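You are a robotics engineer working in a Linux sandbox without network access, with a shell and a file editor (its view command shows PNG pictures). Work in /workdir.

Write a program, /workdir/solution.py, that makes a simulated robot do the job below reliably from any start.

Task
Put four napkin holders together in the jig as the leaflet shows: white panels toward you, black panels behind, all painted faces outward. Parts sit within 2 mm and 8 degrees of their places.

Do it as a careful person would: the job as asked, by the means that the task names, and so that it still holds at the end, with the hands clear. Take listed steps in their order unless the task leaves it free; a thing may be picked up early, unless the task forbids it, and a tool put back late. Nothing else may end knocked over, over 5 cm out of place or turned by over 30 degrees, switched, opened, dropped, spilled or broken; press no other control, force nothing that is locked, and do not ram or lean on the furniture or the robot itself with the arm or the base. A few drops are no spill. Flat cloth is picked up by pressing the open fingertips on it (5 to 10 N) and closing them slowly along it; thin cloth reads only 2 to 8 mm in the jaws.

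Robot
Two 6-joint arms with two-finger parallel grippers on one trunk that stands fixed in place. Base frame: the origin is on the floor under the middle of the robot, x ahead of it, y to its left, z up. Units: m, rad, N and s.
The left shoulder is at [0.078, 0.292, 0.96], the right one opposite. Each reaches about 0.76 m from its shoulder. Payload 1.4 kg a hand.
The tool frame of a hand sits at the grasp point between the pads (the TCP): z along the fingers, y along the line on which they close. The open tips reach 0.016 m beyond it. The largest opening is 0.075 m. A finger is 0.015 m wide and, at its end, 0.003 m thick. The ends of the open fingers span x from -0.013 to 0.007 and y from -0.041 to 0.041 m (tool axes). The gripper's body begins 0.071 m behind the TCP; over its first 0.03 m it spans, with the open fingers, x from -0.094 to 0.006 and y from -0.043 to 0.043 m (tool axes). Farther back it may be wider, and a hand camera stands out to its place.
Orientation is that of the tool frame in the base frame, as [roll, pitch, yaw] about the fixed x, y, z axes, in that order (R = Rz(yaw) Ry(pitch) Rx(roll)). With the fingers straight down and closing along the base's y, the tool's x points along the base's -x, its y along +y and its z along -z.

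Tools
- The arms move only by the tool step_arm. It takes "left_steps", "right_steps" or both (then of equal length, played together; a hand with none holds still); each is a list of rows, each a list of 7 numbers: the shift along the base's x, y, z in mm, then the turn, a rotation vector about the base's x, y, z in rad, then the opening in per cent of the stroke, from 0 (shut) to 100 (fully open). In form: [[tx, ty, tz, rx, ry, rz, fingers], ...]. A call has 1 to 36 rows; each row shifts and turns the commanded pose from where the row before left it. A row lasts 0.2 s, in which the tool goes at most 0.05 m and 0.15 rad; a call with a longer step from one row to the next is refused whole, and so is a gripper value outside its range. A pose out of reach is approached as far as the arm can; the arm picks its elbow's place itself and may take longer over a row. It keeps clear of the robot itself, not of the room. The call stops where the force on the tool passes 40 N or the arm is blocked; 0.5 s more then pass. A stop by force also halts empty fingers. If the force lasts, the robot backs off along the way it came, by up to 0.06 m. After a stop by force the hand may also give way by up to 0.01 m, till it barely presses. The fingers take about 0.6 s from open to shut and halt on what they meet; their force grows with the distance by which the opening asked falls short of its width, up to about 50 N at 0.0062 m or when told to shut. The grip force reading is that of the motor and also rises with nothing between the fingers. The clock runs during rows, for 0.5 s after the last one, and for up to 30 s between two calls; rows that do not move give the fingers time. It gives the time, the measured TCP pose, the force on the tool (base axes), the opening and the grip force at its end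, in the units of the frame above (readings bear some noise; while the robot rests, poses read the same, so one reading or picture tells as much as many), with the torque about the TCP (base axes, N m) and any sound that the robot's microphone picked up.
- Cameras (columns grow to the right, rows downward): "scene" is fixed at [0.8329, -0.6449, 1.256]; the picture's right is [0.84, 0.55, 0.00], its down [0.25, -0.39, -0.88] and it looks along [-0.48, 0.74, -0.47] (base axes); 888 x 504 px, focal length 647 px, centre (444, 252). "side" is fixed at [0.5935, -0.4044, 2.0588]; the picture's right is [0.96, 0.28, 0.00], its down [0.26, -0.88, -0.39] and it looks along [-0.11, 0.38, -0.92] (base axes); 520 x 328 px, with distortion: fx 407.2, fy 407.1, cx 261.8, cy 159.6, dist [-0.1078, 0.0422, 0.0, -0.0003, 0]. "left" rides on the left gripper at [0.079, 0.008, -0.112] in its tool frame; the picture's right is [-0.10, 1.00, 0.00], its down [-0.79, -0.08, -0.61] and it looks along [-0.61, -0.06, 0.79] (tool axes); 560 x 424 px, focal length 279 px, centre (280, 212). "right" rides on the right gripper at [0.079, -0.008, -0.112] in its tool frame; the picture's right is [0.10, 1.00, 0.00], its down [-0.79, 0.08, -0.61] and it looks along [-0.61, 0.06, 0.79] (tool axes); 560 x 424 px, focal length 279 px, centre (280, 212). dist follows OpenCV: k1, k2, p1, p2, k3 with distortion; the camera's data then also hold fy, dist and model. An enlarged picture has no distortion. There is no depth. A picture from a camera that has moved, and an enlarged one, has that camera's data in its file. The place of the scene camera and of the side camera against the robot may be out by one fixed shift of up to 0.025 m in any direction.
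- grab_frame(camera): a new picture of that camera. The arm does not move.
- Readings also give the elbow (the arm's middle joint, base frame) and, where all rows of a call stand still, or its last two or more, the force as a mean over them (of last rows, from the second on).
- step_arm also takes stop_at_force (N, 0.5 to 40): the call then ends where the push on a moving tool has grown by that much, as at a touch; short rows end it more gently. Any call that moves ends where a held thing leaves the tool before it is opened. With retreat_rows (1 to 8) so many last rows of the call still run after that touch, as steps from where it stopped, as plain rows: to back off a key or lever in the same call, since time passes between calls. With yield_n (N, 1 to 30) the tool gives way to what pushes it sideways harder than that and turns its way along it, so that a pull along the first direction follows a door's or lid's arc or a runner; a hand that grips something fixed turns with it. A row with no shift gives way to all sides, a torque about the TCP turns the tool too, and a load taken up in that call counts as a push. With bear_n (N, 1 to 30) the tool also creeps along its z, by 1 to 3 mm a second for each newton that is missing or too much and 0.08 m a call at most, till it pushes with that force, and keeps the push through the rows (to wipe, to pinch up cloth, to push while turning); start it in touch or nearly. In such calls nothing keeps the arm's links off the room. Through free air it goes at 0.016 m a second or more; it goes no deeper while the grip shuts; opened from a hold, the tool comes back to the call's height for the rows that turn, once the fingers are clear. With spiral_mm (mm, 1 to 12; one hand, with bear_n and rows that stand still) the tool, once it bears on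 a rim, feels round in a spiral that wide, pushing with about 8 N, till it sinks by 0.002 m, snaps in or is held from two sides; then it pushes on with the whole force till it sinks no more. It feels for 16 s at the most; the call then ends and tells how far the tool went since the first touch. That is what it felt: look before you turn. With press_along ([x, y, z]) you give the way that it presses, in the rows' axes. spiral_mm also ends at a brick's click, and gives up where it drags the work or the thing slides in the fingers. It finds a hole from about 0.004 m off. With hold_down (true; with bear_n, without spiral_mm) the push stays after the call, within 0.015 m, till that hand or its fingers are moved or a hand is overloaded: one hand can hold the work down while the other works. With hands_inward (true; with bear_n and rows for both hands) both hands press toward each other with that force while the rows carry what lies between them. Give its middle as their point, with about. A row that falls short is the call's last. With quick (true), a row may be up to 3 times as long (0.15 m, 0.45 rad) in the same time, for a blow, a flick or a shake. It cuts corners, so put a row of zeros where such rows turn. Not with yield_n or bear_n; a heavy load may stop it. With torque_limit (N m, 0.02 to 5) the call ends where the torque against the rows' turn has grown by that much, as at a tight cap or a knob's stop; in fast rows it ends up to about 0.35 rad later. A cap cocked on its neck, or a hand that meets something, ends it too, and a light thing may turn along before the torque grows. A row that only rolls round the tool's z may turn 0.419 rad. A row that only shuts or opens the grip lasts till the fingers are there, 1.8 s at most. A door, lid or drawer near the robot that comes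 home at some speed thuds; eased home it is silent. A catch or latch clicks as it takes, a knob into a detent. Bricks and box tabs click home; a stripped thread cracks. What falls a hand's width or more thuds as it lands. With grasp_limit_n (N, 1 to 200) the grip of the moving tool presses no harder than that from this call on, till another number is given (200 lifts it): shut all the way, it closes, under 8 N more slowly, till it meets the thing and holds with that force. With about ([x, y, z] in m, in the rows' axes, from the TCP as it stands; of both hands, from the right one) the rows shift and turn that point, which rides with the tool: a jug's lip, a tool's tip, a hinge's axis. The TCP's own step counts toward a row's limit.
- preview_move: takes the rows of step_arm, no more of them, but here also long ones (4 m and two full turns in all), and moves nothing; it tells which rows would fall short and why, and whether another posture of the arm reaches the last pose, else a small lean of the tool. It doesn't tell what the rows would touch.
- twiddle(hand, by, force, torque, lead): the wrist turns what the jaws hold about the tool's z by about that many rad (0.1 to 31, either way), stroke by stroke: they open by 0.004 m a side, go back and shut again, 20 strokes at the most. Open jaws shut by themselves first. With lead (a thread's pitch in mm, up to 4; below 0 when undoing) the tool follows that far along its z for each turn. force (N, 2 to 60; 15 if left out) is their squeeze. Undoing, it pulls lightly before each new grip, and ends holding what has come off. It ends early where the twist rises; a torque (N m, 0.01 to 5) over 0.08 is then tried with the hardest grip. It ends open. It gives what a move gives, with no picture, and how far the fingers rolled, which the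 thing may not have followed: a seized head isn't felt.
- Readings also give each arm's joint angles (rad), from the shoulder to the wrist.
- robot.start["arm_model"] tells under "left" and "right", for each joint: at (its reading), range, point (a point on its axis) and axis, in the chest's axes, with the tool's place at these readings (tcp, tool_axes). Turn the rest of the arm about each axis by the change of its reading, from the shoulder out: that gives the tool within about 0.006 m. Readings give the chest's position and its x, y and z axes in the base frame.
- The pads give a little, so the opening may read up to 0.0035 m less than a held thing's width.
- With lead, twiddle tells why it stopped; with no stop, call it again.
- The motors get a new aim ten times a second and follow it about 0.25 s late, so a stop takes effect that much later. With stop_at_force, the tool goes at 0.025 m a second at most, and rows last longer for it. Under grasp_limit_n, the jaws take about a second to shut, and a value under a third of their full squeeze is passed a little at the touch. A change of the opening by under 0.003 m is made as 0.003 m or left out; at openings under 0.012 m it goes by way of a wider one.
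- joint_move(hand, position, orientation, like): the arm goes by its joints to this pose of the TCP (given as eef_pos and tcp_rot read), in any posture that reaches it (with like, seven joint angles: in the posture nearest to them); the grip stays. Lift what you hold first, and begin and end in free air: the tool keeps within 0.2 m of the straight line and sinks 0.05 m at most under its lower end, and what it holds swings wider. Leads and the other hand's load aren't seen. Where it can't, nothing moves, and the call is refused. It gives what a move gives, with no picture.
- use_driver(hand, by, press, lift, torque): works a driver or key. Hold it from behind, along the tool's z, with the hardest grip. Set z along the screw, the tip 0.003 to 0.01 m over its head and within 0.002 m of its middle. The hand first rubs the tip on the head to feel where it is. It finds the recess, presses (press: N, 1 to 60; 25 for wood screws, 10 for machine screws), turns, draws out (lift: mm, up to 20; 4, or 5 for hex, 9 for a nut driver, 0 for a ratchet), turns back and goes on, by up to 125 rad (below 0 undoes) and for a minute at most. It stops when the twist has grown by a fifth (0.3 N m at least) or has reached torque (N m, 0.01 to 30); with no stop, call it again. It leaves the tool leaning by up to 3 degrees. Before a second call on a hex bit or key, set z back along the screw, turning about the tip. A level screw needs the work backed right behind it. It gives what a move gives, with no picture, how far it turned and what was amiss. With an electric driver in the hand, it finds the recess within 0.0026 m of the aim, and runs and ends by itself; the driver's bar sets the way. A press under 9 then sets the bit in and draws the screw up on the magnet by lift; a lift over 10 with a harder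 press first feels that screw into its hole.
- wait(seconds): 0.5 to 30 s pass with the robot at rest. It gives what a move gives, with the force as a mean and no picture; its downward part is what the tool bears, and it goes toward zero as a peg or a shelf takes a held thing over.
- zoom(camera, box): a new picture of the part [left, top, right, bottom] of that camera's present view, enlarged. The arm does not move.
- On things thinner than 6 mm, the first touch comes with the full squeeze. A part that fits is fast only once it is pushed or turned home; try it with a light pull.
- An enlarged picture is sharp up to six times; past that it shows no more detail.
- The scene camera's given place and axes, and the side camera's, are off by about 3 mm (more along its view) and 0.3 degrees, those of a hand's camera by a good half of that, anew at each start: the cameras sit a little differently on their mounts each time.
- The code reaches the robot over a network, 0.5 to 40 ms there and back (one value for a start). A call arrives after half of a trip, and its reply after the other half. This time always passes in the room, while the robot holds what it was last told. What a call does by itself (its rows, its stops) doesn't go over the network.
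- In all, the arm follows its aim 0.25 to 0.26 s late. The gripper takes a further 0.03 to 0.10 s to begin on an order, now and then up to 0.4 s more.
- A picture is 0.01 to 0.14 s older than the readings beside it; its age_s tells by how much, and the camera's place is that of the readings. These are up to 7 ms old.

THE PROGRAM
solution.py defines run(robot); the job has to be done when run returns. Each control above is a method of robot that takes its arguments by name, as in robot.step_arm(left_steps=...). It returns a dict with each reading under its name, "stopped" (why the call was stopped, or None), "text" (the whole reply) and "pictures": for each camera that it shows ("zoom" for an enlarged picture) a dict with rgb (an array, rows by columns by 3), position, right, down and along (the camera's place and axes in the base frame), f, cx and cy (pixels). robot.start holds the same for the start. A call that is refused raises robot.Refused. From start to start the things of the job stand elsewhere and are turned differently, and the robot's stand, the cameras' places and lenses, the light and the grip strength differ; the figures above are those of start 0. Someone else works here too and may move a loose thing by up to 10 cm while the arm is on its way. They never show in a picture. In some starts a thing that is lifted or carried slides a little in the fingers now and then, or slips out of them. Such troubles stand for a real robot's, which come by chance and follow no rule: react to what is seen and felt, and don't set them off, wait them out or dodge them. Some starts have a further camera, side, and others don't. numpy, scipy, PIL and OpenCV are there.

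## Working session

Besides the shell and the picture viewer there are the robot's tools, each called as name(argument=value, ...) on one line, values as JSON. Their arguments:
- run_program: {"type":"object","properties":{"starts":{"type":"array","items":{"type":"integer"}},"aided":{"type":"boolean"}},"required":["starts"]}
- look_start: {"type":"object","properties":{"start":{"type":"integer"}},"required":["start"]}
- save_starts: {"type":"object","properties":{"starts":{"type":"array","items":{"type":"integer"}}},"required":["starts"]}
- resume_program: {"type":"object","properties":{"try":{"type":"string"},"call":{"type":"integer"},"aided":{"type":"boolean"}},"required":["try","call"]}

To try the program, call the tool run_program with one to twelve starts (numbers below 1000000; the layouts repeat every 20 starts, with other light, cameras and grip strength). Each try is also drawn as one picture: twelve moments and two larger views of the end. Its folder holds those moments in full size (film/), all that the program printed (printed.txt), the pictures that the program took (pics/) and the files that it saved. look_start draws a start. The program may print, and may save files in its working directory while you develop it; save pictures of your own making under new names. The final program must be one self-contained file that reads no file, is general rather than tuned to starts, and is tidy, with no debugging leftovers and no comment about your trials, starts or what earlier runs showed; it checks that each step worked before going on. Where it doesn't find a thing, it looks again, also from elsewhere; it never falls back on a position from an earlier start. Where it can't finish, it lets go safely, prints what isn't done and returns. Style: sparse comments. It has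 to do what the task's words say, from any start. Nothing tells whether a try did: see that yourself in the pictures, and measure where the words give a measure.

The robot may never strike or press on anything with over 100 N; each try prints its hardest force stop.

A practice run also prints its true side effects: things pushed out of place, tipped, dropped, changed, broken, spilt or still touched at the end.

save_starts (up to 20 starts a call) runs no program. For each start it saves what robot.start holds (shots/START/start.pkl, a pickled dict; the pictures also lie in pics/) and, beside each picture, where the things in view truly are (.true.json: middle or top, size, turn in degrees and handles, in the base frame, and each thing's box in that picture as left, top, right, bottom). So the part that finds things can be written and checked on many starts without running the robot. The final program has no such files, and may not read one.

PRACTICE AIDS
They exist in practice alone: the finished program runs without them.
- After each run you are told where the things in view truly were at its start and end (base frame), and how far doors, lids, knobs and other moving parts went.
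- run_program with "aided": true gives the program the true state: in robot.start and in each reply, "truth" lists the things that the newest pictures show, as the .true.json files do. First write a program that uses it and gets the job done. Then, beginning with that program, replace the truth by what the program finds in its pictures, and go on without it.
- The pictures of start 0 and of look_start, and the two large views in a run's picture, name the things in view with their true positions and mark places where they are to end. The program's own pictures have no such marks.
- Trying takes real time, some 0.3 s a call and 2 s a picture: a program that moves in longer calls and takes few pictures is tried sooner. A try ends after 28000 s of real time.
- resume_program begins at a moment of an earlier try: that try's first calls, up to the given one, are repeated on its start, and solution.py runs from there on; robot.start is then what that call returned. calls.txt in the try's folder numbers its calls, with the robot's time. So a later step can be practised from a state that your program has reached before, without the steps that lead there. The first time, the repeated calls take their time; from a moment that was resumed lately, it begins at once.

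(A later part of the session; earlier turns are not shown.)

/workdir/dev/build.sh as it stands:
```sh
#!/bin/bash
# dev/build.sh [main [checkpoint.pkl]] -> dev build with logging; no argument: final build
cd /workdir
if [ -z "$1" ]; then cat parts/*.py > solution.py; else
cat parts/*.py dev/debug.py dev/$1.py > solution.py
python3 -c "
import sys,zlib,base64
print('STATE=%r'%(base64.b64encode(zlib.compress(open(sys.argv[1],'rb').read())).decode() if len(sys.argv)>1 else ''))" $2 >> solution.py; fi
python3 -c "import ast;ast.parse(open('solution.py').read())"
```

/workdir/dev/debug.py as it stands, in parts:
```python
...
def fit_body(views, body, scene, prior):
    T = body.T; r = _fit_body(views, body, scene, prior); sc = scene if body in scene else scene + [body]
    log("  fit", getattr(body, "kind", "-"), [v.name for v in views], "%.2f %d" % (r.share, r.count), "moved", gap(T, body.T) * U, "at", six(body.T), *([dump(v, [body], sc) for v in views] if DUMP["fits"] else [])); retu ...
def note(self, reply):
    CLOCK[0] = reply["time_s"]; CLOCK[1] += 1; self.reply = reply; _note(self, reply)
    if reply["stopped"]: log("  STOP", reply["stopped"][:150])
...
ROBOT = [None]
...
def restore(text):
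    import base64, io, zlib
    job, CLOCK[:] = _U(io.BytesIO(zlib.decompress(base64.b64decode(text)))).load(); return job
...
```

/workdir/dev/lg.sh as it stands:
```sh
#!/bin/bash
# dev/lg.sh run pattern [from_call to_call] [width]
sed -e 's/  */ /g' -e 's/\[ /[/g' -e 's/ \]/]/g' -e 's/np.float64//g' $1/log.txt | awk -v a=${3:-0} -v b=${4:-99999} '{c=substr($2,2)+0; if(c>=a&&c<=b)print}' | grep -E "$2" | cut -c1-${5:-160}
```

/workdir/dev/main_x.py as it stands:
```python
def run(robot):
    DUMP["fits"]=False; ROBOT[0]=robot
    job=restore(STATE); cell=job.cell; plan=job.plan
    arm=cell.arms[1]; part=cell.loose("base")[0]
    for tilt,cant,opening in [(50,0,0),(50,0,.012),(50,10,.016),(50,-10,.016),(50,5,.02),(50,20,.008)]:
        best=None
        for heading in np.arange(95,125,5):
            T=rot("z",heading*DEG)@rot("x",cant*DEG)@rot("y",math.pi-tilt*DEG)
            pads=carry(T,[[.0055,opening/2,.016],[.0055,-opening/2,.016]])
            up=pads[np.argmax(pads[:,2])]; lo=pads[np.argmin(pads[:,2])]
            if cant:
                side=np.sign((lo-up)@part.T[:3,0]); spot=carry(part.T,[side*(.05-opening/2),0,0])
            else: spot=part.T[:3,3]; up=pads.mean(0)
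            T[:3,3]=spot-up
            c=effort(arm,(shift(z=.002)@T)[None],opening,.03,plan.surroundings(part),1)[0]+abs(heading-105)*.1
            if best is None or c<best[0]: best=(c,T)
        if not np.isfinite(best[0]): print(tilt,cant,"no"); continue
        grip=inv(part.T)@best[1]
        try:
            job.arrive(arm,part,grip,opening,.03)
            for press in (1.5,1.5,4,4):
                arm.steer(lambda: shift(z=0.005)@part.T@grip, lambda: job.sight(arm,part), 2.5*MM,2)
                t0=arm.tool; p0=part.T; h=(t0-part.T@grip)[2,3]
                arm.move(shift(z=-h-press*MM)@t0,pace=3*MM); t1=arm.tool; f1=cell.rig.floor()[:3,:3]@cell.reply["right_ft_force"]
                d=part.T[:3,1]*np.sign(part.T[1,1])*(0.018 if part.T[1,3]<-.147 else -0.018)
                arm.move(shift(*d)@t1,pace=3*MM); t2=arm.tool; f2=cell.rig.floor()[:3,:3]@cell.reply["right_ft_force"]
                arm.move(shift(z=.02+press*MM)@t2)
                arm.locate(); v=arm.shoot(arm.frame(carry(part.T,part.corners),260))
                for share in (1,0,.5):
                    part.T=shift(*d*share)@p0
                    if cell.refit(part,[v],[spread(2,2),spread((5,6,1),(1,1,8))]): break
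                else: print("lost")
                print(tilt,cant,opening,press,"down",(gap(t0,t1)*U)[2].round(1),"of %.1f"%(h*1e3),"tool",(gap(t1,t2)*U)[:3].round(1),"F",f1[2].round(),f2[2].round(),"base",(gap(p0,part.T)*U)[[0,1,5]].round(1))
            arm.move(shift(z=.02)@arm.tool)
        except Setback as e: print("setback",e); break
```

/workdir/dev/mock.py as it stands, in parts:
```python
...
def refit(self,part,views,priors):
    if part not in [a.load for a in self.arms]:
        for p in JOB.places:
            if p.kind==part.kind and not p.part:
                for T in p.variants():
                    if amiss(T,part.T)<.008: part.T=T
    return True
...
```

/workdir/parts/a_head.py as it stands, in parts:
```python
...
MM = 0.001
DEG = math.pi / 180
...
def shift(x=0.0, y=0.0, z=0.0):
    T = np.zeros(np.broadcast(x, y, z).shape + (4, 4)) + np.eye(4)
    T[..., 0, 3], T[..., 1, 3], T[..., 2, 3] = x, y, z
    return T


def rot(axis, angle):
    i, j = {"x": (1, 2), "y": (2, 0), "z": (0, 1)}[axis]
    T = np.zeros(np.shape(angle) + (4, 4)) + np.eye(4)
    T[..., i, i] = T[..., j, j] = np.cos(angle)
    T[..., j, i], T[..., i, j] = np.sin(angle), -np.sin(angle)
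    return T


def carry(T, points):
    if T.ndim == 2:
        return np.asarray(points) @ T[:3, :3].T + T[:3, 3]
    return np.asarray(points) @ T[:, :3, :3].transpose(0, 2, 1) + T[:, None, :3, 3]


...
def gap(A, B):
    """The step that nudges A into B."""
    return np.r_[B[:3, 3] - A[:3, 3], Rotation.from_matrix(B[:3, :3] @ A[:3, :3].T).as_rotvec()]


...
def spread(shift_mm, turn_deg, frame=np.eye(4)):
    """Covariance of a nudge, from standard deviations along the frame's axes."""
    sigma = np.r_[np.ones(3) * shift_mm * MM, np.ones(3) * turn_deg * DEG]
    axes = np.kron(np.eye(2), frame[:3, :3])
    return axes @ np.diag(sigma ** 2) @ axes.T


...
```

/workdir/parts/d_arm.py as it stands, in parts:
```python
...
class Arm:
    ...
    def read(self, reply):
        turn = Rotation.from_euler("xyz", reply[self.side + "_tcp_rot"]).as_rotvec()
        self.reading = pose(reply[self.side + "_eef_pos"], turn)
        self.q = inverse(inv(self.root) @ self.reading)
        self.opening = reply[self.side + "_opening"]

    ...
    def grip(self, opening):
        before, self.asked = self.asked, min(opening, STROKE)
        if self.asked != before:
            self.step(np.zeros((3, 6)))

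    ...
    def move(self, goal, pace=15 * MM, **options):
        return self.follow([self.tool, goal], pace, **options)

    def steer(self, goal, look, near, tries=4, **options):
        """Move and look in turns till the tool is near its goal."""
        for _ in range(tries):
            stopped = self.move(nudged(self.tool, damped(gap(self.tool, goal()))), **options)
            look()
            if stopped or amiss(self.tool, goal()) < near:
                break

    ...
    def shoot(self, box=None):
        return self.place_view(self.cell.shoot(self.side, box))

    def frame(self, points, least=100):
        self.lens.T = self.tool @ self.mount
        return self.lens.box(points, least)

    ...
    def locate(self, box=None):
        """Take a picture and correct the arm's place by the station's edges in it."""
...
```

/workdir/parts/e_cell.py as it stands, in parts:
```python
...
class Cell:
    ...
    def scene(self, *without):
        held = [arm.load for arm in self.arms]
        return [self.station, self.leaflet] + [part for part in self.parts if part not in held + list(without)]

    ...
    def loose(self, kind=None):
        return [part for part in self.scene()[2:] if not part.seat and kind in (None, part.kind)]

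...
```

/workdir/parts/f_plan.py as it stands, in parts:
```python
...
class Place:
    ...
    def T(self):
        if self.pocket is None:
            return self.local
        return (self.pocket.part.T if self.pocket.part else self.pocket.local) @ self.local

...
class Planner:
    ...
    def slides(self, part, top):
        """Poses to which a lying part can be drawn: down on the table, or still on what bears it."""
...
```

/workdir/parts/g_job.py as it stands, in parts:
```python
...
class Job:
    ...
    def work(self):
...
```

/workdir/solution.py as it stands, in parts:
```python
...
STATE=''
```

```bash
cd /workdir; dev/lg.sh runs/017_start14 "cmd|fit|cam" 222 262 190 | cut -d' ' -f2-
```

```text
354.6 c222 r 3 cmd [0. 0. 0. 0. 0. 0.] got [0.2 -0.5 0.9 0.3 -0.1 0.] F [-0. 0. -0.] open 0.0 
356.2 c223 r 5 cmd [26.6 23.4 28.1 8.7 -0. -2.3] got [26.1 23.3 26.5 8.4 -0.2 -2.] F [-1. 3. -1.] open 0.0 
367.6 c225 r 51 cmd [26.1 -20.2 -33.1 8. 3.1 91.8] got [23.9 -19.4 -35.4 -2.7 -8.4 91.5] F [-0. 2. 1.] open 0.0 
368.5 c226 r 2 cmd [-1.4 0.3 1.3 0.4 -0.4 0.3] got [-2.3 0.7 2.2 0.3 -0.2 0.4] F [1. 1. -1.] open 0.0 
368.5 c227 cam r227 0.94 303 [2.42 -0.51 0.5 0.09 -0.28 -0.17] 
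368.5 c228 fit base ['r228z'] 0.78 288 moved [0.63 0.9 -0.7 0.2 0.17 0.11] at [121.14 -134.43 5.32 0.09 -0.06 15.28]
369.7 c229 r 2 cmd [-0.7 0.4 -28.4 -0. 0.2 -0.1] got [-2.1 -0.7 -26.9 0.2 -0.1 0.1] F [-0. -2. 2.] open 0.0 
369.7 c230 cam r230 0.92 246 [0.32 0.41 0.68 0.03 0.02 0.02] 
369.7 c231 fit base ['r231z'] 0.77 276 moved [-0.12 0.04 0.04 0.05 0.06 -0.21] at [121.02 -134.39 5.36 0.14 0. 15.06]
370.7 c232 r 1 cmd [0.3 0.3 -1.6 -0.2 0.3 -0.3] got [0.6 -0.1 -1.6 -0. 0. -0.4] F [0. -0. 1.] open 0.0 
370.7 c233 cam r233 0.92 228 [0.19 0.2 0.14 -0.05 -0.02 0.13] 
370.7 c234 fit base ['r234z'] 0.77 271 moved [-0.07 -0.51 0.09 0.02 -0.01 0.15] at [120.94 -134.9 5.45 0.16 -0.01 15.21]
372.1 c235 r 3 cmd [0. 0. -6.9 0. -0. -0.] got [0.3 2. -5. 0.4 -0.1 0.] F [-0. -1. 3.] open 0.0 
374.0 c236 r 7 cmd [5.7 -17.1 -0.2 -0. -0.1 0.] got [6.4 -14.5 0.2 0.4 0.3 -0.3] F [-0. 2. 0.] open 0.0 
375.0 c237 r 2 cmd [-0. -0.2 21.7 -0. 0. 0.] got [-2.4 -3.2 19.9 -0.8 0.3 0.3] F [1. 1. -2.] open 0.0 
375.0 c238 cam r238 0.94 272 [0.52 -0.14 0.27 -0.03 -0.07 0.01] 
375.0 c239 fit base ['r239z'] 0.86 294 moved [-4.44 7.89 2.83 -0.98 -0.55 -0.87] at [121.23 -144.37 8.23 -0.89 -0.43 14.34]
376.0 c240 r 1 cmd [-4.9 6.5 -12.5 -1.3 -0.5 -0.9] got [-3.6 5. -13.5 -1.5 -0.8 -0.8] F [-0. -2. 1.] open 0.0 
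376.0 c241 cam r241 0.93 227 [0.36 0.08 0.08 0.02 -0.04 0.09] 
376.0 c242 fit base ['r242z'] 0.87 303 moved [-1. 1.34 -0.94 0.26 0.12 0.09] at [120.23 -143.04 7.3 -0.61 -0.35 14.43]
376.9 c243 r 1 cmd [-1.5 2.2 -0. 0.3 0.3 -0.] got [-1.5 2.9 0.9 0.3 0.4 -0.4] F [0. -0. -0.] open 0.0 
376.9 c244 cam r244 0.94 238 [0.94 -0.28 -0.04 -0.03 -0.01 -0.03] 
376.9 c245 fit base ['r245z'] 0.88 311 moved [0.22 0.55 -0.04 0.01 0.01 0.06] at [120.45 -142.49 7.25 -0.6 -0.34 14.49]
378.3 c246 r 3 cmd [0. 0.1 -7.5 0. -0. -0.] got [0.1 1.1 -7.3 0.2 0. -0.] F [0. -1. 2.] open 0.0 
380.2 c247 r 7 cmd [5.5 -17.2 0.1 -0. -0.1 0.] got [4.2 -16.9 0.1 0.4 0.1 -0.2] F [0. 1. -1.] open 0.0 
381.2 c248 r 2 cmd [-0. -0.2 21.7 -0. 0. 0.] got [-1.7 -1.3 19.3 -0.3 0.1 0.2] F [1. 1. -2.] open 0.0 
381.2 c249 cam r249 0.95 263 [0.15 0.09 0.3 0.01 0.01 0.16] 
381.2 c250 fit base ['r250z'] 0.78 260 moved [-4.39 10.66 2.07 -0.64 -0.39 -0.74] at [120.56 -149.25 9.53 -1.29 -0.64 13.75]
382.4 c251 r 2 cmd [-3.7 10.9 -10.9 -0.6 -0.5 -0.3] got [-2.5 11.4 -8.4 -0.7 -0.8 -0.3] F [1. -1. 2.] open 0.0 
382.4 c252 cam r252 0.94 244 [1.04 -0.01 0.31 0.06 -0.02 -0.03] 
382.4 c253 fit base ['r253z'] 0.86 297 moved [0.22 5.79 -0.48 0.58 0.19 0.42] at [120.78 -143.46 9.04 -0.68 -0.52 14.17]
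383.4 c254 r 1 cmd [-1.2 4.9 -3.2 0.3 0.2 0.3] got [-1.1 4. -4.1 0.2 0.1 0.4] F [0. -2. -0.] open 0.0 
383.4 c255 cam r255 0.94 228 [0.46 -0.63 -0.21 -0.09 0.02 -0.] 
383.4 c256 fit base ['r256z'] 0.88 310 moved [0.29 0.44 -1.88 0.03 0.18 0.09] at [121.07 -143.02 7.16 -0.64 -0.35 14.26]
385.0 c257 r 4 cmd [0. 0.1 -9.9 0. -0. -0.] got [0.7 3.1 -7.4 1. -0.2 0.1] F [0. -0. 3.] open 0.0 
386.9 c258 r 7 cmd [5.4 -17.2 0.1 -0. -0.1 0.] got [4.8 -16.7 0.5 0.2 0.2 -0.1] F [0. 1. 0.] open 0.0 
387.8 c259 r 2 cmd [-0. -0.2 24.2 -0. 0. 0.] got [-1.7 -4.2 20.3 -1.1 0.3 0.1] F [-0. -0. -2.] open 0.0 
387.8 c260 cam r260 0.93 254 [0.1 -0.19 0.03 -0.03 -0.01 0.26] 
387.8 c261 fit base ['r261z'] 0.70 228 moved [-4.6 9.45 2.78 -0.77 -0.42 -0.43] at [120.9 -151.01 10.16 -1.45 -0.67 13.83]
389.0 c262 r 2 cmd [-4.1 12.1 -11. -0.3 -0.1 -0.5] got [-2.7 12.3 -10.3 -0.5 -0.1 -0.3] F [-0. -1. 1.] open 0.0 
```

```bash
cd /workdir; python3 - <<'E'
s=open('dev/main_x.py').read()
s=s.replace("(1.5,1.5,4,4)","(6,6,12,12)").replace("[(50,0,0),(50,0,.012),(50,10,.016),(50,-10,.016),(50,5,.02),(50,20,.008)]","[(50,0,0),(50,0,.012),(50,10,.016),(50,-10,.016),(50,20,.008),(35,0,0)]")
s=s.replace('''    arm=cell.arms[1]; part=cell.loose("base")[0]
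''','''    arm=cell.arms[1]; part=cell.loose("base")[0]
    part.T=shift(part.T[0,3],part.T[1,3],.0055)@rot("z",math.atan2(part.T[1,0],part.T[0,0]))
    def sight(arm,part):
        arm.locate(); v=arm.shoot(arm.frame(carry(part.T,part.corners),260))
        if not cell.refit(part,[v],[spread((2,3,.05),(.05,.05,2)),spread((6,12,.05),(.05,.05,8))]): print("lost")
    job.sight=sight
''')
i=s.index("                arm.locate(); v=arm.shoot(arm.frame(carry(part.T,part.corners),260))\n                for share"); j=s.index("                print(tilt,cant,opening")
s=s[:i]+"                part.T=shift(*d*.5)@p0; sight(arm,part)\n"+s[j:]
s=s.replace("(0.018 if part.T[1,3]<-.147 else -0.018)","(0.02 if part.T[1,3]<-.155 else -0.02)")
open('dev/main_x.py','w').write(s)
E
dev/build.sh main_x runs/015_start14/k0221.pkl
```

```text
(no output)
```

resume_program(try="015_start14", call=221)

```text
start 14: the program ran to its end; ended at 524 s after 227 calls; force stops 0; side effects: none; picture: runs/018_start14/film.png
truly, at the start (base frame, m): white panel middle [0.221, 0.264, 0.783], turned -45.0 degrees; white panel middle [0.255, 0.298, 0.783], turned -45.0 degrees; white panel middle [0.289, 0.332, 0.783], turned -45.0 degrees; white panel middle [0.323, 0.366, 0.783], turned -45.0 degrees; white base middle [0.353, 0.161, 0.759], turned -22.0 degrees; white base middle [0.271, 0.511, 0.743], turned -131.0 degrees; black panel middle [0.546, -0.062, 0.783], turned -45.0 degrees; black panel middle [0.58, -0.028, 0.783], turned -45.0 degrees; black panel middle [0.614, 0.006, 0.783], turned -45.0 degrees; black panel middle [0.648, 0.04, 0.783], turned -45.0 degrees; white base middle [0.753, -0.19, 0.743], turned 41.0 degrees; white base middle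 [0.491, 0.072, 0.759], turned -131.0 degrees; leaflet middle [0.697, 0.302, 0.873], turned -60.0 degrees
truly, at the end (base frame, m): white panel middle [0.221, 0.264, 0.783], turned -45.0 degrees; white panel middle [0.255, 0.298, 0.783], turned -45.0 degrees; white panel middle [0.289, 0.332, 0.783], turned -45.0 degrees; white panel middle [0.323, 0.366, 0.783], turned -45.0 degrees; white base middle [0.357, 0.166, 0.755], turned -45.0 degrees; white base middle [0.448, 0.075, 0.755], turned 135.0 degrees; black panel middle [0.546, -0.062, 0.783], turned -45.0 degrees; black panel middle [0.58, -0.028, 0.783], turned -45.0 degrees; black panel middle [0.614, 0.006, 0.783], turned -45.0 degrees; black panel middle [0.648, 0.04, 0.783], turned -45.0 degrees; white base middle [0.425, -0.046, 0.743], turned -29.0 degrees; white base middle [0.423, 0.23, 0.755], turned 135.0 degrees
50 0 0 6 down -6.7 of 6.3 tool [  4.6 -18.1  -0.2] F 4.0 1.0 base [-0.6  0.5 -0.4]
50 0 0 6 down -5.0 of 4.7 tool [  3.1 -16.6   0.2] F 3.0 2.0 base [0.2 0.3 0.1]
50 0 0 12 down -6.4 of 5.7 tool [  3.1 -18.   -0. ] F 5.0 2.0 base [-0.5 -1.   0.1]
50 0 0 12 down -6.3 of 5.4 tool [  3.2 -16.5  -0.1] F 5.0 4.0 base [0.6 0.5 0.2]
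50 0 0.012 6 down -5.3 of 5.5 tool [  5.3 -15.9  -0. ] F 3.0 2.0 base [-0.2 -2.3 -0.5]
50 0 0.012 6 down -6.1 of 6.1 tool [  4.7 -16.8   0. ] F 3.0 2.0 base [-1.2 -0.5 -0.3]
50 0 0.012 12 down -5.2 of 4.1 tool [  4.7 -16.7   0.5] F 5.0 3.0 base [0.3 0.6 0.1]
50 0 0.012 12 down -5.0 of 4.3 tool [  3.4 -17.5  -0.2] F 6.0 4.0 base [0.2 0.2 0.2]
50 10 0.016 6 down -4.1 of 4.1 tool [  2.8 -18.8  -0.5] F 3.0 3.0 base [-0.4 -0.4 -0.1]
50 10 0.016 6 down -6.1 of 5.7 tool [  3.3 -17.9  -0. ] F 4.0 3.0 base [0.1 0.4 0.3]
50 10 0.016 12 down -7.2 of 5.5 tool [  2.5 -17.8  -0.1] F 7.0 5.0 base [ 0.3 -0.8  0. ]
50 10 0.016 12 down -6.2 of 4.9 tool [  2.6 -17.   -0.5] F 6.0 5.0 base [-0.2  0.1  0. ]
50 -10 0.016 6 down -3.9 of 3.8 tool [  5.4 -16.8   0. ] F 3.0 1.0 base [ 0.5 -0.4  0.1]
50 -10 0.016 6 down -6.1 of 5.6 tool [  4.8 -18.9   0.5] F 4.0 2.0 base [0.7 0.3 0.1]
50 -10 0.016 12 down -6.0 of 4.6 tool [  5.4 -19.3   0.5] F 5.0 2.0 base [-0.2  1.1 -0.3]
50 -10 0.016 12 down -6.6 of 5.4 tool [  5.5 -20.    0.3] F 5.0 4.0 base [0.4 0.1 0.1]
50 20 no
35 0 0 6 down -6.0 of 4.8 tool [  4.4 -15.8   0.8] F 8.0 2.0 base [ 2.7 -5.3  0.1]
35 0 0 6 down -6.2 of 5.2 tool [  5.1 -12.7   0.3] F 7.0 6.0 base [ 3.6 -6.7  0.3]
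35 0 0 12 down -7.1 of 5.1 tool [  4.4 -11.4   0.7] F 14.0 4.0 base [ 3.8 -1.6  0.4]
35 0 0 12 down -8.2 of 6.1 tool [  6.2 -10.8   1. ] F 14.0 5.0 base [ 3.2 -0.8  0.4]
```

```bash
cd /workdir
cat > dev/main_x.py <<'E'
class Done(Exception): pass
def run(robot):
    DUMP["fits"]=False; ROBOT[0]=robot
    job=restore(STATE); cell=job.cell; plan=job.plan
    arm=next(a for a in cell.arms if a.load); part=arm.load; helper=arm.other; P=[]
    _ins=job.insert
    def ins(a,place): P.append(place); _ins(a,place)
    job.insert=ins
    def lean():
        place=P[0]; v=helper.shoot(helper.frame(carry(place.T,part.corners)))
        part.T=place.T@rot("x",0)
        best=None
        for a in (0,-3.5,3.5):
            part.T=place.T@rot("x",a*DEG); r=fit_body([v],part,cell.scene(),spread((.4,.2,.2),(2,.1,.1)))
            if best is None or r.count>best[0]: best=(r.count,(gap(place.T,part.T)*U)[3])
            if r.share>.7: break
        return round(float(best[1]),1)
    def release(a):
        place=P[0]; grasp=arm.grasp; arm.load=None; start=arm.tool
        for k in range(18):
            variant=k%3; t0=arm.tool; l0=lean()
            if variant==1: arm.grip(.0065)
            if variant==2: arm.move(shift(z=.002)@arm.tool); arm.grip(.0065)
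            mid=(lean(),round(arm.opening*1e3,1)) if variant else None
            arm.grip(.012 if variant==0 else .016); d=(gap(t0,arm.tool)*U)[:3].round(1); ls=[lean()]
            arm.move(shift(z=.045)@start,pace=8*MM); ls.append(lean())
            for w in (1,4): cell.note(robot.wait(seconds=w)); ls.append(lean())
            print(variant,l0,mid,d,ls)
            arm.grip(.018)
            arm.steer(lambda: shift(z=.002)@place.T@grasp, lambda: arm.locate(), 1.5*MM, 2, pace=6*MM)
            arm.grip(0); arm.move(shift(z=-.002)@arm.tool); helper.locate()
        raise Done
    job.release=release
    try: job.work()
    except Done: pass
E
dev/build.sh main_x runs/015_start14/k0328.pkl
```

```text
(no output)
```

resume_program(try="015_start14", call=328)

```text
start 14: the program crashed; ended at 550 s after 0 calls; force stops 0; side effects: nh back3 is still touched; picture: runs/019_start14/film.png
truly, at the start (base frame, m): white panel middle [0.221, 0.264, 0.783], turned -45.0 degrees; white panel middle [0.255, 0.298, 0.783], turned -45.0 degrees; white panel middle [0.289, 0.332, 0.783], turned -45.0 degrees; white panel middle [0.323, 0.366, 0.783], turned -45.0 degrees; white base middle [0.353, 0.161, 0.759], turned -22.0 degrees; white base middle [0.271, 0.511, 0.743], turned -131.0 degrees; black panel middle [0.546, -0.062, 0.783], turned -45.0 degrees; black panel middle [0.58, -0.028, 0.783], turned -45.0 degrees; black panel middle [0.614, 0.006, 0.783], turned -45.0 degrees; black panel middle [0.648, 0.04, 0.783], turned -45.0 degrees; white base middle [0.753, -0.19, 0.743], turned 41.0 degrees; white base middle [0.491, 0.072, 0.759], turned -131.0 degrees; leaflet middle [0.697, 0.302, 0.873], turned -60.0 degrees
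truly, at the end (base frame, m): white panel middle [0.221, 0.264, 0.783], turned -45.0 degrees; white panel middle [0.255, 0.298, 0.783], turned -45.0 degrees; white panel middle [0.289, 0.332, 0.783], turned -45.0 degrees; white panel middle [0.323, 0.366, 0.783], turned -45.0 degrees; white base middle [0.357, 0.166, 0.755], turned -45.0 degrees; white base middle [0.448, 0.075, 0.755], turned 135.0 degrees; black panel middle [0.546, -0.062, 0.783], turned -45.0 degrees; black panel middle [0.58, -0.028, 0.783], turned -45.0 degrees; black panel middle [0.614, 0.006, 0.783], turned -45.0 degrees; black panel middle [0.489, -0.032, 0.911], turned -141.0 degrees; white base middle [0.513, 0.139, 0.755], turned -45.0 degrees; white base middle [0.423, 0.23, 0.755], turned 135.0 degrees; leaflet middle [0.697, 0.302, 0.873], turned -60.0 degrees
Traceback (most recent call last):
  File "solution.py", line 1800, in run
    try: job.work()
         ~~~~~~~~^^
  File "solution.py", line 1681, in work
    self.deliver(holder, places)
    ~~~~~~~~~~~~^^^^^^^^^^^^^^^^
  File "solution.py", line 1622, in deliver
    self.insert(arm, places[np.argmin(costs)])
    ~~~~~~~~~~~^^^^^^^^^^^^^^^^^^^^^^^^^^^^^^^
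  File "solution.py", line 1773, in ins
    def ins(a,place): P.append(place); _ins(a,place)
                                       ~~~~^^^^^^^^^
  File "solution.py", line 1763, in g
    checkpoint(self); log(name.upper(), *[getattr(x, "side", getattr(x, "kind", "")) for x in a]); return f(self, *a, **k)
    ~~~~~~~~~~^^^^^^
  File "solution.py", line 1755, in checkpoint
    with open("k%04d.pkl" % CLOCK[1], "wb") as f: _P(f).dump((job, list(CLOCK)))
                                                  ~~~~~~~~~~^^^^^^^^^^^^^^^^^^^^
AttributeError: Can't get local object 'run.<locals>.ins'
```

```bash
cd /workdir; sed -i 's/^class Done(Exception): pass/class Done(Exception): pass\ndef checkpoint(job): pass/' dev/main_x.py; dev/build.sh main_x runs/015_start14/k0328.pkl
```

```text
(no output)
```

resume_program(try="015_start14", call=328)

```text
start 14: the program ran to its end; ended at 895 s after 350 calls; force stops 0; side effects: nh back3 is still touched; picture: runs/020_start14/film.png
truly, at the start (base frame, m): white panel middle [0.221, 0.264, 0.783], turned -45.0 degrees; white panel middle [0.255, 0.298, 0.783], turned -45.0 degrees; white panel middle [0.289, 0.332, 0.783], turned -45.0 degrees; white panel middle [0.323, 0.366, 0.783], turned -45.0 degrees; white base middle [0.353, 0.161, 0.759], turned -22.0 degrees; white base middle [0.271, 0.511, 0.743], turned -131.0 degrees; black panel middle [0.546, -0.062, 0.783], turned -45.0 degrees; black panel middle [0.58, -0.028, 0.783], turned -45.0 degrees; black panel middle [0.614, 0.006, 0.783], turned -45.0 degrees; black panel middle [0.648, 0.04, 0.783], turned -45.0 degrees; white base middle [0.753, -0.19, 0.743], turned 41.0 degrees; white base middle [0.491, 0.072, 0.759],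 turned -131.0 degrees; leaflet middle [0.697, 0.302, 0.873], turned -60.0 degrees
truly, at the end (base frame, m): white panel middle [0.221, 0.264, 0.783], turned -45.0 degrees; white panel middle [0.255, 0.298, 0.783], turned -45.0 degrees; white panel middle [0.289, 0.332, 0.783], turned -45.0 degrees; white panel middle [0.323, 0.366, 0.783], turned -45.0 degrees; white base middle [0.357, 0.166, 0.755], turned -45.0 degrees; white base middle [0.448, 0.075, 0.755], turned 135.0 degrees; black panel middle [0.546, -0.062, 0.783], turned -45.0 degrees; black panel middle [0.58, -0.028, 0.783], turned -45.0 degrees; black panel middle [0.614, 0.006, 0.783], turned -45.0 degrees; black panel middle [0.437, 0.245, 0.789], turned 135.0 degrees; white base middle [0.513, 0.139, 0.755], turned -45.0 degrees; white base middle [0.422, 0.23, 0.755], turned 135.0 degrees; leaflet middle [0.697, 0.302, 0.873], turned -60.0 degrees
0 0.0 None [-0.1 -0.1 -1.4] [-0.8, -1.5, -1.4, -1.4]
1 -0.2 (0.3, 6.3) [-0.8 -0.8 -1.5] [-4.8, -4.9, -4.9, -4.7]
2 0.6 (-0.8, 6.3) [0.1 0.2 0.4] [-2.0, -2.0, -2.0, -2.1]
0 0.2 None [-0.2 -0.2 -0.2] [-3.7, 1.1, -0.8, 0.8]
1 0.0 (-0.5, 6.3) [ 0.7 -0.6 -2.5] [-0.5, -0.5, -0.5, -0.5]
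2 0.0 (-0.1, 6.3) [ 0.6 -0.4  0.4] [-0.0, 0.0, -0.1, 0.0]
0 -0.0 None [-0.3  0.  -0.3] [-1.5, -0.9, -0.2, -0.2]
1 -0.2 (-1.3, 6.3) [-0.1 -0.5 -2.3] [-2.1, -2.3, -2.3, -2.3]
2 -0.0 (-0.5, 6.3) [-0.2  0.2  0.2] [-4.9, -4.8, -4.8, -4.9]
0 0.2 None [-0.9 -0.8 -0.7] [-3.5, -0.7, -0.1, -1.0]
1 -0.4 (-0.8, 6.3) [ 0.6  0.  -1.2] [-2.8, -2.9, -3.0, -2.9]
2 0.5 (-0.5, 6.3) [-0.6 -0.5 -0.4] [-4.6, -4.7, -4.9, -4.9]
0 -0.2 None [ 0.1 -0.3 -0.7] [3.8, -2.4, -2.4, -2.4]
1 -0.2 (-0.5, 6.3) [-0.4 -0.5 -1.2] [-4.9, -4.9, -4.8, -4.6]
2 -0.3 (0.1, 6.3) [0.1 0.1 0.3] [-2.9, -2.9, -2.8, -2.8]
0 -0.2 None [-0.7 -1.3 -1.3] [-2.6, -2.7, -2.8, -2.8]
1 0.4 (0.3, 6.3) [-0.6 -0.3 -0.5] [-4.8, -4.8, -4.8, -4.7]
2 -0.2 (-1.4, 6.3) [ 0.1 -0.1 -0.4] [-1.8, -1.8, -1.8, -1.9]
```

```bash
cd /workdir; python3 - <<'E'
s=open('dev/main_x.py').read()
i=s.index("        for k in range(18):"); j=s.index("            arm.grip(.018)")
s=s[:i]+'''        for k in range(12):
            arm.grip(.0065); arm.grip(.014); ls=[lean()]
            for n in range(3):
                if abs(ls[-1])<1.2 and n==0 or abs(ls[-1])<2.3 and n: break
                sg=np.sign(ls[-1]); arm.locate(); t0=arm.tool
                goal=shift(y=sg*(arm.opening/2-.00145+.0009))@place.T@grasp
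                arm.move(shift(y=goal[1,3]-t0[1,3])@t0,pace=1.5*MM); arm.locate()
                ls.append("push %.1f"%(sg*(arm.tool-goal)[1,3]*1e3)); ls.append(lean())
                arm.move(t0,pace=1.5*MM); ls.append(lean())
            arm.move(shift(z=.045)@start,pace=8*MM); ls.append("up"); ls.append(lean())
            cell.note(robot.wait(seconds=8 if k<11 else 30)); ls.append(lean())
            print(ls)
'''+s[j:]
open('dev/main_x.py','w').write(s)
E
dev/build.sh main_x runs/015_start14/k0328.pkl
```

```text
(no output)
```

resume_program(try="015_start14", call=328)

```text
start 14: the program ran to its end; ended at 889 s after 270 calls; force stops 0; side effects: nh back3 is still touched; picture: runs/021_start14/film.png
truly, at the start (base frame, m): white panel middle [0.221, 0.264, 0.783], turned -45.0 degrees; white panel middle [0.255, 0.298, 0.783], turned -45.0 degrees; white panel middle [0.289, 0.332, 0.783], turned -45.0 degrees; white panel middle [0.323, 0.366, 0.783], turned -45.0 degrees; white base middle [0.353, 0.161, 0.759], turned -22.0 degrees; white base middle [0.271, 0.511, 0.743], turned -131.0 degrees; black panel middle [0.546, -0.062, 0.783], turned -45.0 degrees; black panel middle [0.58, -0.028, 0.783], turned -45.0 degrees; black panel middle [0.614, 0.006, 0.783], turned -45.0 degrees; black panel middle [0.648, 0.04, 0.783], turned -45.0 degrees; white base middle [0.753, -0.19, 0.743], turned 41.0 degrees; white base middle [0.491, 0.072, 0.759], turned -131.0 degrees; leaflet middle [0.697, 0.302, 0.873], turned -60.0 degrees
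truly, at the end (base frame, m): white panel middle [0.221, 0.264, 0.783], turned -45.0 degrees; white panel middle [0.255, 0.298, 0.783], turned -45.0 degrees; white panel middle [0.289, 0.332, 0.783], turned -45.0 degrees; white panel middle [0.323, 0.366, 0.783], turned -45.0 degrees; white base middle [0.357, 0.166, 0.755], turned -45.0 degrees; white base middle [0.448, 0.075, 0.755], turned 135.0 degrees; black panel middle [0.546, -0.062, 0.783], turned -45.0 degrees; black panel middle [0.58, -0.028, 0.783], turned -45.0 degrees; black panel middle [0.614, 0.006, 0.783], turned -45.0 degrees; black panel middle [0.436, 0.244, 0.789], turned 135.0 degrees; white base middle [0.513, 0.139, 0.755], turned -45.0 degrees; white base middle [0.422, 0.229, 0.755], turned 135.0 degrees; leaflet middle [0.697, 0.302, 0.873], turned -60.0 degrees
[0.2, 'up', 0.2, 0.1]
[-4.2, 'push 0.0', 1.6, 0.1, 'up', 0.3, 0.3]
[-0.2, 'up', -0.4, -0.6]
[0.4, 'up', 0.3, 0.3]
[-4.8, 'push -1.0', 0.6, -0.8, 'up', -0.5, 0.3]
[3.1, 'push -1.1', -4.9, -5.1, 'push 0.1', 1.8, -2.5, 'push -2.1', 0.2, -2.0, 'up', -2.1, -2.1]
[-0.5, 'up', -0.6, -0.7]
[-2.0, 'push -0.6', 2.1, -1.9, 'up', -2.1, -2.1]
[-2.0, 'push -2.2', 0.5, 4.2, 'push -0.8', -2.2, -0.6, 'up', -0.4, -0.3]
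[0.6, 'up', -0.3, -0.3]
[-4.7, 'push -1.6', 0.2, -0.5, 'up', 0.2, 0.2]
[-4.6, 'push -2.0', 0.2, 4.4, 'push -0.1', -4.7, -4.6, 'push 1.1', 4.3, 4.2, 'up', 4.2, 4.2]
```

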